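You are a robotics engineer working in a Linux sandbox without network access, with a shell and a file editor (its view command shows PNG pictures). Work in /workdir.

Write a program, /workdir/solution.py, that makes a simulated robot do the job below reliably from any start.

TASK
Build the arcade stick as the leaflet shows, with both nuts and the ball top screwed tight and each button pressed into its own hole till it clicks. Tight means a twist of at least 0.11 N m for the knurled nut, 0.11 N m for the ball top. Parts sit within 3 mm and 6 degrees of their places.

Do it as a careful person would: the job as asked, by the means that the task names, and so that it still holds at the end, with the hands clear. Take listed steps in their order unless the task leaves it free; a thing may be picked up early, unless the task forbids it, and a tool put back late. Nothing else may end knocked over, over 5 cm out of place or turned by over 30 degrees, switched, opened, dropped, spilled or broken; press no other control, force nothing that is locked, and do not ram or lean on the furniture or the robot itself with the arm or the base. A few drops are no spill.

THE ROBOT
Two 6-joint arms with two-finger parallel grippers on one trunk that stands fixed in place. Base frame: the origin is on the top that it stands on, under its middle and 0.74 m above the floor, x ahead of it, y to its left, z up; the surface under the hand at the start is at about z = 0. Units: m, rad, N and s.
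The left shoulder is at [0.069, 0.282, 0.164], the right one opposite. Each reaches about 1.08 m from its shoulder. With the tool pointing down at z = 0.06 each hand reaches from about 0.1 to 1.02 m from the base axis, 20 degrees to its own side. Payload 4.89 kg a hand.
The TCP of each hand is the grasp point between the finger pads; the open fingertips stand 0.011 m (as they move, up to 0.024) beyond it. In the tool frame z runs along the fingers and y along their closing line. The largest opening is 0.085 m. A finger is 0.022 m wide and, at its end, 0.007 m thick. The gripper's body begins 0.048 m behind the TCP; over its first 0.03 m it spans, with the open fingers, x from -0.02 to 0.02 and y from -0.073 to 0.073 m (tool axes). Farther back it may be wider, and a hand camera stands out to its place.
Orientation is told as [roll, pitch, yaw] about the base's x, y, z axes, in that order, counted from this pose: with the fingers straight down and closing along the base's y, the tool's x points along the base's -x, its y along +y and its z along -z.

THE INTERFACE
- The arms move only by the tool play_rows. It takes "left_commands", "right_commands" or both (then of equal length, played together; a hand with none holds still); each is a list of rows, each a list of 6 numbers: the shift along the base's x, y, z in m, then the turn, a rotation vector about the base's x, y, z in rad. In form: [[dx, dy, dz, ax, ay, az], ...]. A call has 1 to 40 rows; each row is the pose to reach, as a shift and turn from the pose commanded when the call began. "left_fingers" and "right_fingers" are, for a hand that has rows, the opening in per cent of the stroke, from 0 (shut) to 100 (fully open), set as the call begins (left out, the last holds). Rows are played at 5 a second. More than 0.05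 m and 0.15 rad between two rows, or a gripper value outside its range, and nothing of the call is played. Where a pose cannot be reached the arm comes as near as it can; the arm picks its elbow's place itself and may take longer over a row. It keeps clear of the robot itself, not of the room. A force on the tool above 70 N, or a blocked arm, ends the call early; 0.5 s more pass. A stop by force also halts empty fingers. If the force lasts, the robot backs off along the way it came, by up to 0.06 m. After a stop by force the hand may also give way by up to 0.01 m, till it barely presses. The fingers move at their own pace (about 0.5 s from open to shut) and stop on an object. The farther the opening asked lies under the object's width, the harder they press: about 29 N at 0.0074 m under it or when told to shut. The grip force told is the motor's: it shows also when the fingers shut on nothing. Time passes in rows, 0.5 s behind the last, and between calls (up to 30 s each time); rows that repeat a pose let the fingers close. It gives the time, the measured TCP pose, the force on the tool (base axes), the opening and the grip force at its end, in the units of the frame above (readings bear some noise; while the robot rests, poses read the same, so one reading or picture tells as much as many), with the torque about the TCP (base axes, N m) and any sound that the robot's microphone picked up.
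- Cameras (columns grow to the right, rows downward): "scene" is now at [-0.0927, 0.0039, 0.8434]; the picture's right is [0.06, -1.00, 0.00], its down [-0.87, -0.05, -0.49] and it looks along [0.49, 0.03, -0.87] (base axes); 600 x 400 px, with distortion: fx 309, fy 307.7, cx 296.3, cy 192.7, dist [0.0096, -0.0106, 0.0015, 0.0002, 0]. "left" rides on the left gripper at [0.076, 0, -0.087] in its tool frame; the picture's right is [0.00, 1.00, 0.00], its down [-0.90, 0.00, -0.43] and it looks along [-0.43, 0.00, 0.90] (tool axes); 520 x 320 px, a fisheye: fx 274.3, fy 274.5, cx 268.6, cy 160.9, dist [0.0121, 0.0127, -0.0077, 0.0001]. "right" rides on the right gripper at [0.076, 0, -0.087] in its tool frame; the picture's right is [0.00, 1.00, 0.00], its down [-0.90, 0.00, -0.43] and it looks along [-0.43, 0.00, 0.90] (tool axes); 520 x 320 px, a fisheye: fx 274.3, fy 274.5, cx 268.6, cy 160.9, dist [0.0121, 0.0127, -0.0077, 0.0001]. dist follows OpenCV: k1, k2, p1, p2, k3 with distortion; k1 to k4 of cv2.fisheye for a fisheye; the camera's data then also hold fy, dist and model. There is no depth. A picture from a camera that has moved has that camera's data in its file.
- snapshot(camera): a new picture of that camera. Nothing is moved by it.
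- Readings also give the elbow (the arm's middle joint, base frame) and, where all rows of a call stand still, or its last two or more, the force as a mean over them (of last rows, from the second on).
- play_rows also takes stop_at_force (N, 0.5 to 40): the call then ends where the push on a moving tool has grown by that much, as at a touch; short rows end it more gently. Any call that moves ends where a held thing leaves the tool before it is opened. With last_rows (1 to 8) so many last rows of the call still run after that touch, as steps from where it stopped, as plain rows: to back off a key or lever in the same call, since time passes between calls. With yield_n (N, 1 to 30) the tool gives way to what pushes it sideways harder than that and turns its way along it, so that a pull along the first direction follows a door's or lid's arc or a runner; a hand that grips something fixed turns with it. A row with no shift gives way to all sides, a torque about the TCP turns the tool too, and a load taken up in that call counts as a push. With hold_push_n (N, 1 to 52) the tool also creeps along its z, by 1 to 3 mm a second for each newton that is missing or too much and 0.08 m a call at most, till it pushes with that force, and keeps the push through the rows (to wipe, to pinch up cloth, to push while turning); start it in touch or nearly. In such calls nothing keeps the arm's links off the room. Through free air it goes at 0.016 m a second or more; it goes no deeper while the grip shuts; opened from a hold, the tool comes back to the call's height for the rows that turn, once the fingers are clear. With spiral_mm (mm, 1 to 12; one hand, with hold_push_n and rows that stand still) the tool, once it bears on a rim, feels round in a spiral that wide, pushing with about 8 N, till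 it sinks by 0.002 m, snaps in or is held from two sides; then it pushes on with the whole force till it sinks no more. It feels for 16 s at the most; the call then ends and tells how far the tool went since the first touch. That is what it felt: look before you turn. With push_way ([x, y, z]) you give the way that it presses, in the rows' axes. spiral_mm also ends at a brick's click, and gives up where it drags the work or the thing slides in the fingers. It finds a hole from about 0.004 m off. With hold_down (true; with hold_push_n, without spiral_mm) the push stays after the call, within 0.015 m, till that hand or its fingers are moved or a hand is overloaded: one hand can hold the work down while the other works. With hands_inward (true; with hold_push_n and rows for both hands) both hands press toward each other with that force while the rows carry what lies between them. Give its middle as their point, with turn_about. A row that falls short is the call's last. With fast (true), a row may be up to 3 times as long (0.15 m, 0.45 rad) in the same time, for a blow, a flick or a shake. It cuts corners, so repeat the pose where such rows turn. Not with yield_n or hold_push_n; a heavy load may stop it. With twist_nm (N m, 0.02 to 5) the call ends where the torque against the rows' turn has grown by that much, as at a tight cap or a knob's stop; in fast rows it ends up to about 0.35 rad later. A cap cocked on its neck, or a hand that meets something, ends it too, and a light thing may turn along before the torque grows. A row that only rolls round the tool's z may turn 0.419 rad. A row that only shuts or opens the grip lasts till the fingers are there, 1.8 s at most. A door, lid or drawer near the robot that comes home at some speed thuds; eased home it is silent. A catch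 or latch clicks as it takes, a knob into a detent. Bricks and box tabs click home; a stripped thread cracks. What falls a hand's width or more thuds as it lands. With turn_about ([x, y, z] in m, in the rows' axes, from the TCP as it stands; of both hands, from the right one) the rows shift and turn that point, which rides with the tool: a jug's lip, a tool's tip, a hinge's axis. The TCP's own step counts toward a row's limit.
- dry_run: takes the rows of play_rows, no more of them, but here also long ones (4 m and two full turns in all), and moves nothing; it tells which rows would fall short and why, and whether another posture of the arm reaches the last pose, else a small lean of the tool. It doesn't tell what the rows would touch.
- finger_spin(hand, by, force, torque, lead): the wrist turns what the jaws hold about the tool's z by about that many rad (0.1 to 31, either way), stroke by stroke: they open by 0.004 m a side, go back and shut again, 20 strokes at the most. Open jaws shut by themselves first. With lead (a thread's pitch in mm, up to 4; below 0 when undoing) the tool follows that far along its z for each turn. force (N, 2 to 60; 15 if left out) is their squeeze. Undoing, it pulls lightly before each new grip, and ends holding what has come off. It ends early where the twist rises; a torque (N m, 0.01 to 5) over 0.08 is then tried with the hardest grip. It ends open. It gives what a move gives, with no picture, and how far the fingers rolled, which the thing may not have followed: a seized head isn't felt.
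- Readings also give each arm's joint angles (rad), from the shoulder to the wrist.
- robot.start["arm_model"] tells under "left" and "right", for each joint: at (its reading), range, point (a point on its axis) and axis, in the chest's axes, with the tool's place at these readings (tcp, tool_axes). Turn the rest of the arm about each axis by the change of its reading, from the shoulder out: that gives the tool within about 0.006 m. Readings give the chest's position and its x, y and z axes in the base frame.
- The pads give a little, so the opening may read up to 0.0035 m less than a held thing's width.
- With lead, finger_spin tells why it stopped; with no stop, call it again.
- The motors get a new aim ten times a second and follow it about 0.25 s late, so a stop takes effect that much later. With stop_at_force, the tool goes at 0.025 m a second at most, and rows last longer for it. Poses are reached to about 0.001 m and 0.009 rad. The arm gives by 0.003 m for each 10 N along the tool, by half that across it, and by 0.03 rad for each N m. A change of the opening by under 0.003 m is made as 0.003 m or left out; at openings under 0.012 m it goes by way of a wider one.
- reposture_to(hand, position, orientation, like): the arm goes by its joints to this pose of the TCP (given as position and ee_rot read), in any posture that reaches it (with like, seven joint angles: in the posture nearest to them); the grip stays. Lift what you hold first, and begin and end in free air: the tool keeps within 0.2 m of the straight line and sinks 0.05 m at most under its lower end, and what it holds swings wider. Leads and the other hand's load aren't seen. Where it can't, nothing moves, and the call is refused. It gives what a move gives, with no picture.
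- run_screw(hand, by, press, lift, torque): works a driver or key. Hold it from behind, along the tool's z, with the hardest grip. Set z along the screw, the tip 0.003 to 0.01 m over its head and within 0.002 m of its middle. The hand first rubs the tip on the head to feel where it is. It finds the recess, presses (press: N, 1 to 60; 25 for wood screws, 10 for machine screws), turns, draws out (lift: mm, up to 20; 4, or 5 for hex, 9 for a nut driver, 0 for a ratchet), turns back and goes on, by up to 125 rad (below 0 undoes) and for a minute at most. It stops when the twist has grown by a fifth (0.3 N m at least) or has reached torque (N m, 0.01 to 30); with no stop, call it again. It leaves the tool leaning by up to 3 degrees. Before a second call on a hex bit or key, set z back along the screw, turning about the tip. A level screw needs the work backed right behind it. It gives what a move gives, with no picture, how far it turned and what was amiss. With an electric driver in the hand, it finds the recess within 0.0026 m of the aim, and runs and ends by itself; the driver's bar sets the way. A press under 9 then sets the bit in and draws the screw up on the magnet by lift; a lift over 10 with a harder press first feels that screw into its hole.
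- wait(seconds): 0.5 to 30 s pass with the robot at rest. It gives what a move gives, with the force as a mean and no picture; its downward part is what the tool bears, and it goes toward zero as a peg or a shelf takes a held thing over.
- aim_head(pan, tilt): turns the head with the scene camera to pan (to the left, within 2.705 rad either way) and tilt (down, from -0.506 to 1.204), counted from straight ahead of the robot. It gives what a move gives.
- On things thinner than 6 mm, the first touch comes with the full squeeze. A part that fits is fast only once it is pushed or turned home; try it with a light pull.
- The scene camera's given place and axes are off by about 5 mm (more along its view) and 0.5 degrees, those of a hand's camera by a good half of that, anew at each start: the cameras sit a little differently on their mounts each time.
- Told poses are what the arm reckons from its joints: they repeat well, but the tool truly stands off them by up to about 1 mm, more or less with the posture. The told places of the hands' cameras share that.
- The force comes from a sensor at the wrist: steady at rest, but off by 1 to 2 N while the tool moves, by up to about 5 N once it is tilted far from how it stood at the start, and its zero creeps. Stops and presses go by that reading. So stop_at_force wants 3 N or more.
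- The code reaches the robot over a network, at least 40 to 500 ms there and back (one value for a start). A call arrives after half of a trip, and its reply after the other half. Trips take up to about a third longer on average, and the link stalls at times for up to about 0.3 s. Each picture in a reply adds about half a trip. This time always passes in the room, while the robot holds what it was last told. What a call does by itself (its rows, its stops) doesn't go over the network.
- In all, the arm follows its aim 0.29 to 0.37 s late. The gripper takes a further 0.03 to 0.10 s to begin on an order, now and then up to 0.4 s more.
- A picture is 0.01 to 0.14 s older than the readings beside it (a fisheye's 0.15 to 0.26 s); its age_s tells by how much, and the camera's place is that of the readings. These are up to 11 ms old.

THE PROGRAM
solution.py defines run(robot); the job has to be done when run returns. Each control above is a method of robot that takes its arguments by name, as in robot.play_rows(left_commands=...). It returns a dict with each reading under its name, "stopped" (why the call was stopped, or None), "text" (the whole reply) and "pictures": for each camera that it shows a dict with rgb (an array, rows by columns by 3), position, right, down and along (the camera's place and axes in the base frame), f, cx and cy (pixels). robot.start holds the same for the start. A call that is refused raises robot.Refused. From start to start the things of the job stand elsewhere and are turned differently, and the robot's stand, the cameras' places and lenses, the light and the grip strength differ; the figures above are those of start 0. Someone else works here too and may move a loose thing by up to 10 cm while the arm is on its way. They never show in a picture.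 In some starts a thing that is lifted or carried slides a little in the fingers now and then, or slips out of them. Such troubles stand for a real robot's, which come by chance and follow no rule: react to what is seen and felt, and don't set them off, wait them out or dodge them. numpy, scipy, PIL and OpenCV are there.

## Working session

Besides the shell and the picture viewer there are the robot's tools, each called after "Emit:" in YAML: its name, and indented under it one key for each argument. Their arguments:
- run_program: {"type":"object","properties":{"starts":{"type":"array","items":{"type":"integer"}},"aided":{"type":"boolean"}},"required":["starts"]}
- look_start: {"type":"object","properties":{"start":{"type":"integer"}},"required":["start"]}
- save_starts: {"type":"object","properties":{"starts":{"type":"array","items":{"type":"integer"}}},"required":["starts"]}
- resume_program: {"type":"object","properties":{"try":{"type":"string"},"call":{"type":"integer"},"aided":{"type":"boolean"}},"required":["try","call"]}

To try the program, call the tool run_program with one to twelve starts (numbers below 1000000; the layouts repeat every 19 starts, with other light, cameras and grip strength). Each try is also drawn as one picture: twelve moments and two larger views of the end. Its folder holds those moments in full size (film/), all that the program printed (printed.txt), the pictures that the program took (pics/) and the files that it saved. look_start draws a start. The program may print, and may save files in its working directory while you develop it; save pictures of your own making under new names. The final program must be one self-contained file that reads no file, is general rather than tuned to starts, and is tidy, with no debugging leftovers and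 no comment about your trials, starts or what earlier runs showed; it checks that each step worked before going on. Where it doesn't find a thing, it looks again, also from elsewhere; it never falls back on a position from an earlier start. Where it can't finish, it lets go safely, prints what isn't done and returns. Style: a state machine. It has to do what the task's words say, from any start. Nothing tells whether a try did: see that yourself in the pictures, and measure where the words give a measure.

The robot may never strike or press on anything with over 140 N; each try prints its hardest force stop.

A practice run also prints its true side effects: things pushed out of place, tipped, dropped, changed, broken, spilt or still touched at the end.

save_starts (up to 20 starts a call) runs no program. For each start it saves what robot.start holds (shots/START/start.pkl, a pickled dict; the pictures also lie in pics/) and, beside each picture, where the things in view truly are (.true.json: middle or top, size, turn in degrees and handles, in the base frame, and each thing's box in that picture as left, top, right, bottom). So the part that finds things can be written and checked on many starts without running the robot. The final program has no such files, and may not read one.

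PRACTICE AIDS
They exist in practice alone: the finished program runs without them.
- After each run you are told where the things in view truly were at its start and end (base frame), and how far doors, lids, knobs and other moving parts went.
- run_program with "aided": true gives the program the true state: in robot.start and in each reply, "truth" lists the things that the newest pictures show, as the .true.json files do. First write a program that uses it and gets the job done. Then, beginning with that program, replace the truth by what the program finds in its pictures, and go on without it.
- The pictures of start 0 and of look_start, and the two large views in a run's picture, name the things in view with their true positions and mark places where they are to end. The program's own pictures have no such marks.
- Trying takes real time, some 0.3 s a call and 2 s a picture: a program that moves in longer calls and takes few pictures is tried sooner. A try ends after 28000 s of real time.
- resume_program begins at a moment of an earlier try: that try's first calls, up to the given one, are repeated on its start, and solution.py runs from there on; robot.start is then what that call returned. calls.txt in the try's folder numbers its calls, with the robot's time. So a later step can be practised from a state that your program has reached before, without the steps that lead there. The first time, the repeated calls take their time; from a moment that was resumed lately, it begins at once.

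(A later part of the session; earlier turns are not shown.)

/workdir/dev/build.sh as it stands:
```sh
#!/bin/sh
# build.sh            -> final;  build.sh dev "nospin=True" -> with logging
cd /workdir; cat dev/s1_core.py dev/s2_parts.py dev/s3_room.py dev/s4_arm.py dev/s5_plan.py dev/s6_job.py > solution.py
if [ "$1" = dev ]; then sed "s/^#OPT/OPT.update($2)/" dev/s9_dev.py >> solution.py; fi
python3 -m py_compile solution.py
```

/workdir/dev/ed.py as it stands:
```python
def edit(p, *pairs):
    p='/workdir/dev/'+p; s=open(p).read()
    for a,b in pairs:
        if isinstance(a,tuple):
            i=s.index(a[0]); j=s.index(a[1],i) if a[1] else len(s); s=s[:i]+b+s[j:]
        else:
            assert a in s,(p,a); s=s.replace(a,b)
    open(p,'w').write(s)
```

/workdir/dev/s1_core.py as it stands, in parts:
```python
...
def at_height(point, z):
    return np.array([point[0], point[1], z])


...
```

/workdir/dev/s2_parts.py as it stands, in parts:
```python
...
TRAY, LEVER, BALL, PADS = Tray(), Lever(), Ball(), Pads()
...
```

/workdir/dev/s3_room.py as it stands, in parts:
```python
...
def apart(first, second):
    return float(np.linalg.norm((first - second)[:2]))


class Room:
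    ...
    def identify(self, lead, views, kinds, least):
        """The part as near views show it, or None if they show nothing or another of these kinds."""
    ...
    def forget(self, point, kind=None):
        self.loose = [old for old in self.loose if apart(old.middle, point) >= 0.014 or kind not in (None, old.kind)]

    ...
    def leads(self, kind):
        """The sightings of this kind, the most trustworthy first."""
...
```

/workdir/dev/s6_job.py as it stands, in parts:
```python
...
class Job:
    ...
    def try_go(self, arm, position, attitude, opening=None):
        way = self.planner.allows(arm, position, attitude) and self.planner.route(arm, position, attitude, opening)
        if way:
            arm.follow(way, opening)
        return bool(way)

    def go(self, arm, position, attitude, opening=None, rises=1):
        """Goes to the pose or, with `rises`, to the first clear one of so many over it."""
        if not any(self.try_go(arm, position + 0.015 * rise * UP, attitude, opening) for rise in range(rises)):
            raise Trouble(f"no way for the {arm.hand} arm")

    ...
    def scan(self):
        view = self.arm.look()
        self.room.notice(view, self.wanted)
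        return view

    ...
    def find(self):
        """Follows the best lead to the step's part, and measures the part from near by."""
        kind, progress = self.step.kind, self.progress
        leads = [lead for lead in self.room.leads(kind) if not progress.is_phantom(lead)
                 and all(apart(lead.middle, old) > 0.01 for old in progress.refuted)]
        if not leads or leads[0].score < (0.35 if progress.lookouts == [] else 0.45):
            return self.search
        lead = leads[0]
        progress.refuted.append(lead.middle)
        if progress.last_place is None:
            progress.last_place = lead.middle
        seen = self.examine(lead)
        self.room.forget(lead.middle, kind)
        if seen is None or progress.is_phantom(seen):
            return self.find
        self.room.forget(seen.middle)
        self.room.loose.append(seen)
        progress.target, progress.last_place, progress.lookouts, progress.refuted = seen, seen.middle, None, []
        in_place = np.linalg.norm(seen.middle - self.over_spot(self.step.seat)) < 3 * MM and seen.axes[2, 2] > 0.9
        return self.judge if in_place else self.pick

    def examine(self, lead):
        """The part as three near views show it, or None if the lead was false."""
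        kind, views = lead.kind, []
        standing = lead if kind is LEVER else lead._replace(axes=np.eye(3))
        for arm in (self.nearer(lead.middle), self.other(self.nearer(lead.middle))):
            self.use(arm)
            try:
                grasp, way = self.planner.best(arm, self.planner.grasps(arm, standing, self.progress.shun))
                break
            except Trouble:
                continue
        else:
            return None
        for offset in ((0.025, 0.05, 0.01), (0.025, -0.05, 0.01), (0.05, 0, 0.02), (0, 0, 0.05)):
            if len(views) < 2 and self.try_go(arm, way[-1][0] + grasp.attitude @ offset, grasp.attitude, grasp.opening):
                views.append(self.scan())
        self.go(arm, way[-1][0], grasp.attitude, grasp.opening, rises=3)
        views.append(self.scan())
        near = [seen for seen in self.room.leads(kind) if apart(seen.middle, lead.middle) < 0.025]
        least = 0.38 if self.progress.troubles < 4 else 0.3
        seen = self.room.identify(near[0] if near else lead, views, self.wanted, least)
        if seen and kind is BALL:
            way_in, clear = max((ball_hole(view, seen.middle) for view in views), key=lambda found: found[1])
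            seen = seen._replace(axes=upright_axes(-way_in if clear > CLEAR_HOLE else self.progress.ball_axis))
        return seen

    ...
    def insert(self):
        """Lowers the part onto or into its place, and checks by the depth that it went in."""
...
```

```bash
cd /workdir; cat dev/s5_plan.py
```

```text
# ---------------------------------------------------------------- planning

Pose = namedtuple("Pose", "cost position attitude opening")

# How far the hand may lean over the bench with its camera on the upper side, and on the lower one.
LEAN_UP, LEAN_DOWN = math.radians(62), math.radians(40)
# The leans (degrees) that are tried for a grasp, and for pinching the washer off the floor.
GRASP_TILTS, FLAT_TILTS = (0, 17, 30, 40, 50, 60, -17, -30, -40), (17, 45, -17)
APPROACH = 0.06


def is_square(held):
    """Whether a part lies along the hand's axis, in the middle of the pads."""
    return held.axes[2, 2] > 0.997 and abs(held.middle[0]) < 2 * MM


def is_endwise(held):
    """Whether a toppled part is held by its two ends."""
    return held.kind is not BALL and abs(held.axes[1, 2]) > 0.7


def on_pedestal(seen):
    return seen.kind is WASHER and seen.axes[2, 2] > 0.96 and abs(seen.middle[2] - WASHER.foot - TRAY.pedestal[2]) < MM


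def lies_flat(seen):
    """Whether this is the washer, lying where the fingertips cannot get down beside it."""
    return seen.kind is WASHER and seen.axes[2, 2] > 0.96 and not on_pedestal(seen)


def crowding(reliefs, points):
    """A cost for the nearness of these points to the relief, given as widened more and more."""
    depths = [(height_at(relief, points) - points[..., 2]).max() for relief in reliefs]
    return 8.0 * (depths[0] > 0) + 300 * max(depths[0], 0) + 1.0 * (depths[1] > 0) + 0.3 * (depths[2] > 0)


def swept(position, attitude, opening):
    """The hand's points on its way to the pose along its own axis."""
    backs = np.array([0.0, 0.008, 0.02, 0.04, APPROACH])[:, None, None] * UP
    return position + (hand_points(opening) + backs) @ attitude.T


def rightings(held):
    """Leans of the hand that stand the held part more or less upright. Each has a cost for what tilt is left
    and for how far the part would fall, and the TCP's height over the floor at the touch."""
    axis = held.axes[:, 2] if held.axes[2, 2] > -0.99 else unit(np.array([-0.1, 0.0, -1.0]))
    twist = turn_vector(upright_axes(axis).T)
    full, hand = np.linalg.norm(twist), hand_points(held.kind.width)
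    limit = LEAN_DOWN + (LEAN_UP - LEAN_DOWN) * max(0.0, unit(twist)[1])
    leans = {min(full, limit + more) for more in (0.03, -0.15, -0.4)} if not is_endwise(held) else set()
    for lean in sorted(leans | {0.0}):
        attitude = turn(unit(twist) * lean)
        part, lowest = (blocks_of(held)[0] @ attitude[2]).min(), (hand @ attitude[2]).min()
        cost = 6.0 * (full - lean) + 400 * max(0.0, part - lowest - 2 * MM)
        yield cost, attitude, -min(part + 3 * MM, lowest - 0.7 * MM)


class Planner:
    """Chooses grasps, places to set a part down, and ways between them."""

    def __init__(self, room, arms):
        self.room, self.arms = room, arms

    def reliefs(self, without=None):
        relief = self.room.relief(without)
        return [widened(relief, margin * MM) for margin in (2, 4, 8)]

    def home(self, arm):
        """Where the hand waits: beside the case, with the arm well clear of the room."""
        def place(x, y):
            return at_height(self.room.tray.middle + [x, y * arm.side, 0.0], 0.24)

        def cost(offset):
            near = [self.room.overreach(arm.links(place(*offset) + shift, np.eye(3)))
                    for shift in (np.zeros(3), *circle(0.015, 0.0, 4))]
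            return near[0], -offset[1], sum(near)

        return place(*min(itertools.product((0.05, 0.09, 0.01), (0.29, 0.25, 0.21)), key=cost))

    def intrusion(self, arm, position, attitude):
        """How far the arm in this pose comes too near the room, the other arm or where it once met something."""
        other = self.arms[arm is self.arms[0]]
        mine, theirs = arm.spheres(position, attitude), other.spheres(other.aim, other.aim_attitude)
        gaps = np.linalg.norm(mine[0][:, None] - theirs[0], axis=-1) - mine[1][:, None] - theirs[1]
        wrist = position + HAND_LENGTH * attitude[:, 2]
        return max(self.room.overreach(arm.links(position, attitude)), 0.015 - gaps.min(),
                   *(0.025 - np.linalg.norm(wrist - bump) for bump in arm.bumps))

    def allows(self, arm, position, attitude, approach=0.0):
        return all(abs(arm.roll(place, attitude)) < ROLL_LIMIT and self.intrusion(arm, place, attitude) == 0
                   for place in [position, position + approach * attitude[:, 2]][:1 + bool(approach)])

    def route(self, arm, position, attitude, opening=None, onward=None):
        """The lowest clear way to the pose from which the hand can go `onward`, or None."""
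        relief, points = widened(self.room.relief(), 0.008), arm.points(opening)
        start, refusals = (arm.aim, arm.aim_attitude), 0
        allowed = self.intrusion(arm, *start) + 0.005

        def is_clear(pose):
            hand = pose[0] + points @ pose[1].T
            return (height_at(relief, hand) < hand[:, 2] - 0.008).all()

        for hub, height in itertools.product((False, True), (0.0, 0.10, 0.125, 0.15, 0.18, 0.24)):
            stops = [(at_height(arm.aim, max(height, arm.aim[2])), arm.aim_attitude)]
            stops += [(at_height(self.home(arm), max(height, 0.15)), np.eye(3))] * hub
            stops += [(at_height(position, max(height, position[2])), attitude), (position, attitude)]
            legs = [arm.line(*stop, start=last) for last, stop in zip([start] + stops, stops)]
            poses = [pose for leg in legs for pose in leg + leg[-1:] * (len(leg) > 1)]
            if (refusals > hub or not all(is_clear(pose) for leg in legs[1:] for pose in leg)
                    or any(self.intrusion(arm, *pose) > allowed for pose in poses)):
                continue
            if arm.can(poses, [] if onward is None else arm.line(onward, attitude, start=stops[-1])):
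                return poses
            refusals = hub + 1
        return None

    def best(self, arm, poses):
        """The cheapest pose that the arm can come up to along the hand's axis, with the way to its approach."""
        poses, failed = list(poses), 0
        relief = widened(self.room.relief(), 0.008)
        costs = np.array([pose.cost for pose in poses])
        wrists = np.array([pose.position + HAND_LENGTH * pose.attitude[:, 2] for pose in poses])
        while failed < 16 and np.isfinite(costs).any():
            index = costs.argmin()
            pose, costs[index] = poses[index], np.inf
            if not self.allows(arm, pose.position, pose.attitude, APPROACH):
                continue
            for approach in (APPROACH, 0.09, 0.12):
                before = pose.position + approach * pose.attitude[:, 2]
                hand = before + arm.points(pose.opening) @ pose.attitude.T
                if (height_at(relief, hand) < hand[:, 2] - 0.008).all():
                    way = self.route(arm, before, pose.attitude, pose.opening, pose.position)
                    if way:
                        return pose, way
                    break
            costs += 0.8 * (np.linalg.norm(wrists - wrists[index], axis=1) < 0.03)
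            failed += 1
        arm.bumps.clear()
        raise Trouble(f"no way for the {arm.hand} arm")

    def effort(self, arm, position, attitude):
        roll = arm.roll(position, attitude)
        return 0.08 * abs(roll) + 0.05 * abs(roll - arm.roll(arm.aim, arm.aim_attitude))

    def grasps(self, arm, seen, shun=None):
        """Ways to take the part: straight down if it stands, else leaning toward its top so as to right it;
        a toppled one that is hemmed in can be fetched by its ends."""
        kind, axis = seen.kind, seen.axes[:, 2]
        reliefs, lean = self.reliefs(seen), angle_between(axis, UP)
        floor = max(seen.middle[2] - kind.rest(axis), PANEL_Z * self.room.over_case(seen.middle))
        floor -= 0.004 * on_pedestal(seen)
        toward = math.atan2(axis[1], axis[0])
        if kind is LEVER:
            yaws = math.atan2(*seen.axes[1::-1, 0]) + np.array([0.5, -0.5]) * math.pi
        elif 0.3 < lean < 2.9 and kind is not BALL:
            yaws = toward + np.arange(0, 4, 1 if 1.2 < lean < 1.9 else 2) * math.pi / 2
        else:
            yaws = toward + np.radians(np.arange(0, 360, 10))
        reach = kind.reach if lean < 0.3 else min(kind.reach, 0.5 * kind.radius)
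        tilts = FLAT_TILTS if lies_flat(seen) else (0,) if on_pedestal(seen) else GRASP_TILTS
        for yaw, tilt in itertools.product(yaws, np.radians(tilts)):
            attitude = leaning(yaw, tilt)
            ahead, back = attitude[:, 0], attitude[:, 2]
            endwise = is_endwise(seen._replace(axes=attitude.T @ seen.axes))
            target = seen.middle if endwise else seen.middle + kind.level * axis
            width = 2 * kind.foot + 3 * MM if endwise else kind.width
            if not self.allows(arm, target + 0.02 * back, attitude):
                continue
            effort = self.effort(arm, target, attitude) + 0.5 * abs(tilt)
            effort += 0.0 if shun is None else 4.0 * abs(attitude[:, 1] @ shun)
            lowest = floor + (0.4 if kind is WASHER else 1.5) * MM + 0.011 * abs(ahead[2])
            slides = [-10.5 * np.sign(tilt)] if lies_flat(seen) else [0] if kind is BALL else [0, 4, -4, 7, -7]
            for slide in np.array(slides) * MM:
                depth = min(reach, (target[2] + slide * ahead[2] - lowest) / back[2])
                position = target + slide * ahead + (tip_depth(width) - depth) * back
                held = seen._replace(middle=(seen.middle - position) @ attitude, axes=attitude.T @ seen.axes)
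                cost = effort + 120 * abs(slide) + 1500 * max(0.0, min(reach, 3 * MM) - depth)
                cost += 2.0 * (tilt != 0 or not is_square(held)) + min(way[0] for way in rightings(held))
                shut = position + hand_points(width) @ attitude.T
                for gap, dearer in ((0.010, 0.0), (0.005, 0.4)) if depth > 0 else ():
                    points = np.vstack([shut, *swept(position, attitude, width + gap)])
                    yield Pose(cost + dearer + crowding(reliefs, points), position, attitude, width + gap)

    def free_spots(self, arm, count=8):
        """Points on the tray's floor, open to the hand from straight above, and how far each is from everything."""
        level = np.abs(self.room.relief() - TRAY.floor) < MM
        room = cv2.distanceTransform(level.astype(np.uint8), cv2.DIST_L2, 5) * CELL
        room *= arm.side * (CELLS[..., 1] - self.room.tray.middle[1]) > -0.03
        spots = []
        while len(spots) < count and room.any():
            cell = np.unravel_index(room.argmax(), room.shape)
            if all(self.allows(arm, CELLS[cell] + shift, np.eye(3)) for shift in (0.03 * UP, *circle(0.008, 0.12, 4))):
                spots.append((CELLS[cell] + TRAY.floor * UP, float(room[cell])))
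                room *= np.linalg.norm(CELLS - CELLS[cell], axis=-1) > 0.03
            room *= np.linalg.norm(CELLS - CELLS[cell], axis=-1) > 0.01
        return spots

    def set_downs(self, arm, used):
        """Ways to set the held part on a free spot, as nearly upright as may be; spots often `used` count less."""
        held, reliefs = arm.held, self.reliefs()
        opening = max(held.kind.width, arm.width - 0.002) + 0.008
        for (spot, room), (cost, lean, height) in itertools.product(self.free_spots(arm), rightings(held)):
            cost += 60 * max(0.0, held.kind.radius + 0.03 - room) + 10 * (room < held.kind.radius + 0.004)
            cost += 0.7 * max(0, sum(apart(spot, old) < 0.02 for old in used) - 1)
            for yaw in np.radians(np.arange(0, 360, 15)):
                attitude = yawed(yaw) @ lean
                position = at_height(spot - attitude @ held.middle, spot[2] + height)
                load = position + (blocks_of(held)[0] @ attitude.T + 0.006 * UP)
                points = np.vstack([*swept(position, attitude, opening), load])
                yield Pose(cost + self.effort(arm, position, attitude) + crowding(reliefs, points),
                           position, attitude, opening)
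```

```bash
cd /workdir; cat dev/s4_arm.py
```

```text
# ---------------------------------------------------------------- an arm

UPPER_ARM, FOREARM, WRIST_OFFSET, WRIST_LINK, HAND_LENGTH = 0.425, 0.392, 0.134, 0.100, 0.242
ROLL_LIMIT = 2.9
HAND_SPHERES = np.array([(0, 0, 130, 55), (-80, 0, 95, 40), (0, 45, 55, 35), (0, -45, 55, 35),
                         (0, 40, 0, 22), (0, -40, 0, 22), (0, 0, -10, 22)]) * MM


class Arm:
    """One arm, with the pose that it was last told, its camera's measured mounting, and the `bias` by which
    its readings differ from the place that is given for its camera."""

    def __init__(self, job, hand):
        self.job, self.hand, self.side = job, hand, SIDE[hand]
        self.shoulder = np.array(job.reply["chest position"]) + job.reply["arm_model"][hand]["point"][0]
        self.mount, self.bias, self.held, self.bumps = None, np.zeros(3), None, []
        self.sync()

    def read(self, name):
        return np.array(self.job.reply[f"{self.hand}_{name}"], float)

    @property
    def position(self):
        return self.read("position") + self.bias

    @property
    def attitude(self):
        return Rotation.from_euler("xyz", self.read("ee_rot")).as_matrix()

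    @property
    def width(self):
        return float(self.read("width"))

    def sync(self, share=1.0):
        """Moves the reckoned commanded pose toward the measured one."""
        if share == 1.0:
            self.aim, self.aim_attitude = self.position, self.attitude
        else:
            self.aim = self.aim + share * (self.position - self.aim)
            self.aim_attitude = turn(share * turn_vector(self.attitude @ self.aim_attitude.T)) @ self.aim_attitude

    # -- kinematics

    def wrist_frame(self, position, back):
        """The wrist's middle, the arm's plane and the axis from which the hand's roll is counted."""
        wrist = position + HAND_LENGTH * back
        out = (wrist - self.shoulder)[:2]
        pan = math.atan2(out[1], out[0]) + self.side * math.asin(min(1.0, WRIST_OFFSET / np.linalg.norm(out)))
        return wrist, pan, unit(np.cross(heading(pan + math.pi / 2), back))

    def roll(self, position, attitude):
        zero = self.wrist_frame(position, attitude[:, 2])[2]
        return math.atan2(np.cross(zero, attitude[:, 0]) @ attitude[:, 2], zero @ attitude[:, 0])

    def rolled(self, position, back, roll):
        ahead = turn(back * roll) @ self.wrist_frame(position, back)[2]
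        return np.stack([ahead, np.cross(back, ahead), back], 1)

    def links(self, position, attitude):
        """Points along the forearm and the wrist, or None where the arm cannot take the pose."""
        wrist, pan, zero = self.wrist_frame(position, attitude[:, 2])
        across = heading(pan + math.pi / 2)
        knuckle = wrist - WRIST_LINK * zero
        reach, rise = (knuckle - self.shoulder) @ heading(pan), knuckle[2] - self.shoulder[2]
        span = math.hypot(reach, rise)
        if (not 0.14 < span < 0.80 or abs(attitude[:, 2] @ across) > 0.93
                or apart(wrist, self.shoulder) < 0.235):
            return None
        bend = math.acos((UPPER_ARM ** 2 + span ** 2 - FOREARM ** 2) / (2 * UPPER_ARM * span))
        lift = math.atan2(rise, reach) + bend
        elbow = self.shoulder + UPPER_ARM * (math.cos(lift) * heading(pan) + math.sin(lift) * UP)
        end = knuckle + self.side * WRIST_OFFSET * across
        flange = wrist - 0.06 * attitude[:, 2]
        return np.vstack([np.linspace(elbow, end, 5), (end + knuckle) / 2, knuckle, wrist, flange])

    def spheres(self, position, attitude):
        """The middles and the radii of spheres that roughly fill the arm and the hand."""
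        links = self.links(position, attitude)
        links = np.empty((0, 3)) if links is None else links
        return (np.vstack([links, position + HAND_SPHERES[:, :3] @ attitude.T]),
                np.r_[np.full(len(links), LINK_RADIUS), HAND_SPHERES[:, 3]])

    def line(self, position, attitude, step=0.04, start=None):
        """Poses along a straight line; the hand rolls the way that keeps its wrist in range."""
        first, first_attitude = start or (self.aim, self.aim_attitude)
        rolls = self.roll(first, first_attitude), self.roll(position, attitude)
        count = max(1, math.ceil(np.linalg.norm(position - first) / step))
        if np.linalg.norm(turn_vector(attitude @ first_attitude.T)) < 0.03 and abs(rolls[1] - rolls[0]) < 2.0:
            return [(first + (position - first) * k / count, attitude) for k in range(1, count + 1)]
        while True:
            poses = [(first, first_attitude)]
            for share in np.arange(1, count + 1) / count:
                place = first + (position - first) * share
                back = unit(first_attitude[:, 2] * (1 - share) + attitude[:, 2] * share)
                poses.append((place, self.rolled(place, back, rolls[0] * (1 - share) + rolls[1] * share)))
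            most = max(np.linalg.norm(turn_vector(b[1] @ a[1].T)) for a, b in zip(poses, poses[1:]))
            if most < 0.14 or count > 120:
                return poses[1:]
            count = max(count + 1, math.ceil(count * most / 0.135))

    # -- moves

    def rows(self, poses):
        """The poses as shifts and turns from the commanded one, the turns growing on past a half turn."""
        rows, last = [], np.zeros(3)
        for position, attitude in poses:
            twist = turn_vector(attitude @ self.aim_attitude.T)
            last = min(twist, twist - 2 * math.pi * unit(twist), key=lambda v: np.linalg.norm(v - last))
            rows.append([float(v) for v in (*(position - self.aim), *last)])
        return rows

    def can(self, poses, onward=()):
        poses = poses[::-1][::math.ceil(len(poses) / 14)][::-1] + list(onward)
        try:
            reply = self.job.robot.dry_run(**{f"{self.hand}_commands": self.rows(poses)})
        except self.job.robot.Refused:
            return False
        return "fall short" not in reply["text"]

    def play(self, poses, opening=None, **options):
        if opening is not None:
            options[f"{self.hand}_fingers"] = float(np.clip(100 * opening / STROKE, 0, 100))
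        self.job.call("play_rows", **{f"{self.hand}_commands": self.rows(poses)}, **options)
        self.aim, self.aim_attitude = poses[-1]

    def follow(self, poses, opening=None, rest=1):
        """Moves through free air, and checks that the hand arrives."""
        start, poses = (self.aim, self.aim_attitude), poses + poses[-1:] * rest
        size = math.ceil(len(poses) / math.ceil(len(poses) / 22))
        for first in range(0, len(poses), size):
            self.play(poses[first:first + size], opening)
            stopped, miss = self.job.reply["stopped"], self.miss((self.aim, self.aim_attitude))
            if stopped or miss > 5:
                self.sync()
                if stopped and "held thing" not in stopped:
                    self.back_off([start] + poses[:first + size])
                raise Trouble(f"the {self.hand} arm stopped short ({stopped})")
        self.sync(1.0 if miss > 1 else 0.3)

    def miss(self, pose):
        """How far the hand is from the pose, in units of its usual precision."""
        return max(np.linalg.norm(self.position - pose[0]) / MM,
                   np.linalg.norm(turn_vector(self.attitude @ pose[1].T)) / 0.008)

    def back_off(self, poses):
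        """Notes where the wrist met something, and goes back a little along the way."""
        self.bumps.append(self.position + HAND_LENGTH * self.attitude[:, 2])
        earlier = poses[:1 + int(np.argmin([self.miss(pose) for pose in poses]))]
        self.play(self.line(*next((pose for pose in earlier[::-1] if self.miss(pose) > 40), poses[0]), 0.02))
        self.sync()

    def has_lost_hold(self):
        return self.held is not None and (self.width < 0.6 * self.held.kind.width or self.read("grip_force") < 3)

    def move(self, position=None, attitude=None, opening=None, step=0.04, rest=1):
        position = self.aim if position is None else np.asarray(position, float)
        attitude = self.aim_attitude if attitude is None else attitude
        self.follow(self.line(position, attitude, step), opening, rest)

    def settle(self, position, attitude):
        """Goes to a near pose, and makes up for what is missing there."""
        self.move(position, attitude, step=0.02, rest=2)
        for _ in range(2):
            if apart(self.position, position) > 0.3 * MM:
                self.sync()
                self.move(position, attitude)

    def touch(self, position, force, step=2 * MM, gentle=0.0):
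        """Goes straight toward the position, the last `gentle` m slowly; tells whether it ended at a touch."""
        near = (position + gentle * unit(self.aim - position), self.aim_attitude)
        poses = self.line(*near, step) + self.line(position, self.aim_attitude, 1.3 * MM, near)
        for first in range(0, len(poses), 40):
            self.play(poses[first:first + 40], stop_at_force=force)
            if self.job.reply["stopped"]:
                self.sync()
                if self.has_lost_hold():
                    raise Trouble(f"the {self.held.kind.name} left the fingers")
                return True
        if np.linalg.norm(self.position - position) > 4 * MM:
            self.sync()
            raise Trouble(f"the {self.hand} arm stopped short")
        return False

    def reach_in(self, position):
        """Goes straight to a position among other things, where it should touch none of them."""
        if self.touch(position, 8, 4 * MM, gentle=0.010):
            self.bumps.append(position + HAND_LENGTH * self.aim_attitude[:, 2])
            raise Trouble(f"something is in the {self.hand} hand's way")

    def pinch(self, position, width):
        """Feels for the floor about the position, and closes the fingertips along it onto a thin part."""
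        self.reach_in(position + 0.006 * UP)
        if not self.touch(position - 0.004 * UP, 3, 1.3 * MM):
            raise Trouble("the floor is not where it was seen")
        self.move(self.aim + (tip_depth(width) - tip_depth(self.width)) * self.aim_attitude[:, 2], rest=2)
        for squeeze in (0.0, 3.4 * MM):
            self.set_fingers(width - squeeze)

    def feel_around(self):
        """Lets a part that bears on a rim feel its way in."""
        self.play([(self.aim, self.aim_attitude)] * 5, hold_push_n=5, spiral_mm=2)
        self.sync()

    def set_fingers(self, opening):
        self.play([(self.aim, self.aim_attitude)] * 4, opening)

    # -- what the hand holds and sees

    def to_base(self, seen):
        return seen._replace(middle=self.position + self.attitude @ seen.middle, axes=self.attitude @ seen.axes)

    def to_hand(self, seen):
        return seen._replace(middle=(seen.middle - self.position) @ self.attitude, axes=self.attitude.T @ seen.axes)

    def points(self, opening=None):
        """Points on the hand and on what it holds, in its own axes."""
        return np.vstack([hand_points(opening or self.width), *(blocks_of(self.held) if self.held else [])])

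    def look(self, past_load=True):
        self.job.call("snapshot", camera=self.hand)
        return self.view(past_load)

    def load_seen(self):
        """The held part, in the hand's axes, as the last picture shows it."""
        held, moves = self.to_base(self.held), freedom((5, 0, 0), axes=self.attitude)
        return self.to_hand(fit(held.kind, [self.view(False)], held.middle, held.axes, moves, (14, 8, 4, 2, 2)))

    def view(self, past_load=True):
        """The last picture, without the fingers and, if so asked, without what they hold."""
        view = View(self.job.pictures[self.hand], self.mount)
        for side in (1, -1):
            view.mask(self.position + finger_points(self.width, side) @ self.attitude.T)
        if self.held and past_load:
            view.mask(blocks_of(self.to_base(self.held))[0])
        return view
```

```bash
cd /workdir; cat > /tmp/e.py <<'E'
import sys; sys.path.insert(0,'dev')
from ed import edit
edit('s6_job.py',
 (('        for offset in ((0.025, 0.05, 0.01), (0.025, -0.05, 0.01), (0.05, 0, 0.02), (0, 0, 0.05)):','        if seen and kind is BALL:'),
  '''        self.room.forget(lead.middle, kind)
        poses = [(way[-1][0] + grasp.attitude @ offset, grasp.attitude)
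                 for offset in ((0.025, 0.05, 0.01), (0.025, -0.05, 0.01), (0.05, 0, 0.02), (0, 0, 0.05))]
        poses.insert(2, (at_height(lead.middle + [0.06, -0.09 * arm.side, 0.0], 0.13), np.eye(3)))
        for pose in poses:
            if len(views) < 2 and self.try_go(arm, *pose, grasp.opening):
                views.append(self.scan())
        self.go(arm, way[-1][0], grasp.attitude, grasp.opening, rises=3)
        views.append(self.scan())
        fresh = [seen for seen in self.room.leads(kind) if apart(seen.middle, lead.middle) < 0.025]
        least = 0.38 if self.progress.troubles < 4 else 0.3
        found = (self.room.identify(start, views, self.wanted, least) for start in fresh[:1] + [lead])
        seen = next(filter(None, found), None)
'''))
E
python3 /tmp/e.py; awk 'length>120' dev/s[1-6]*.py; dev/build.sh dev ""
```

```text
(no output)
```

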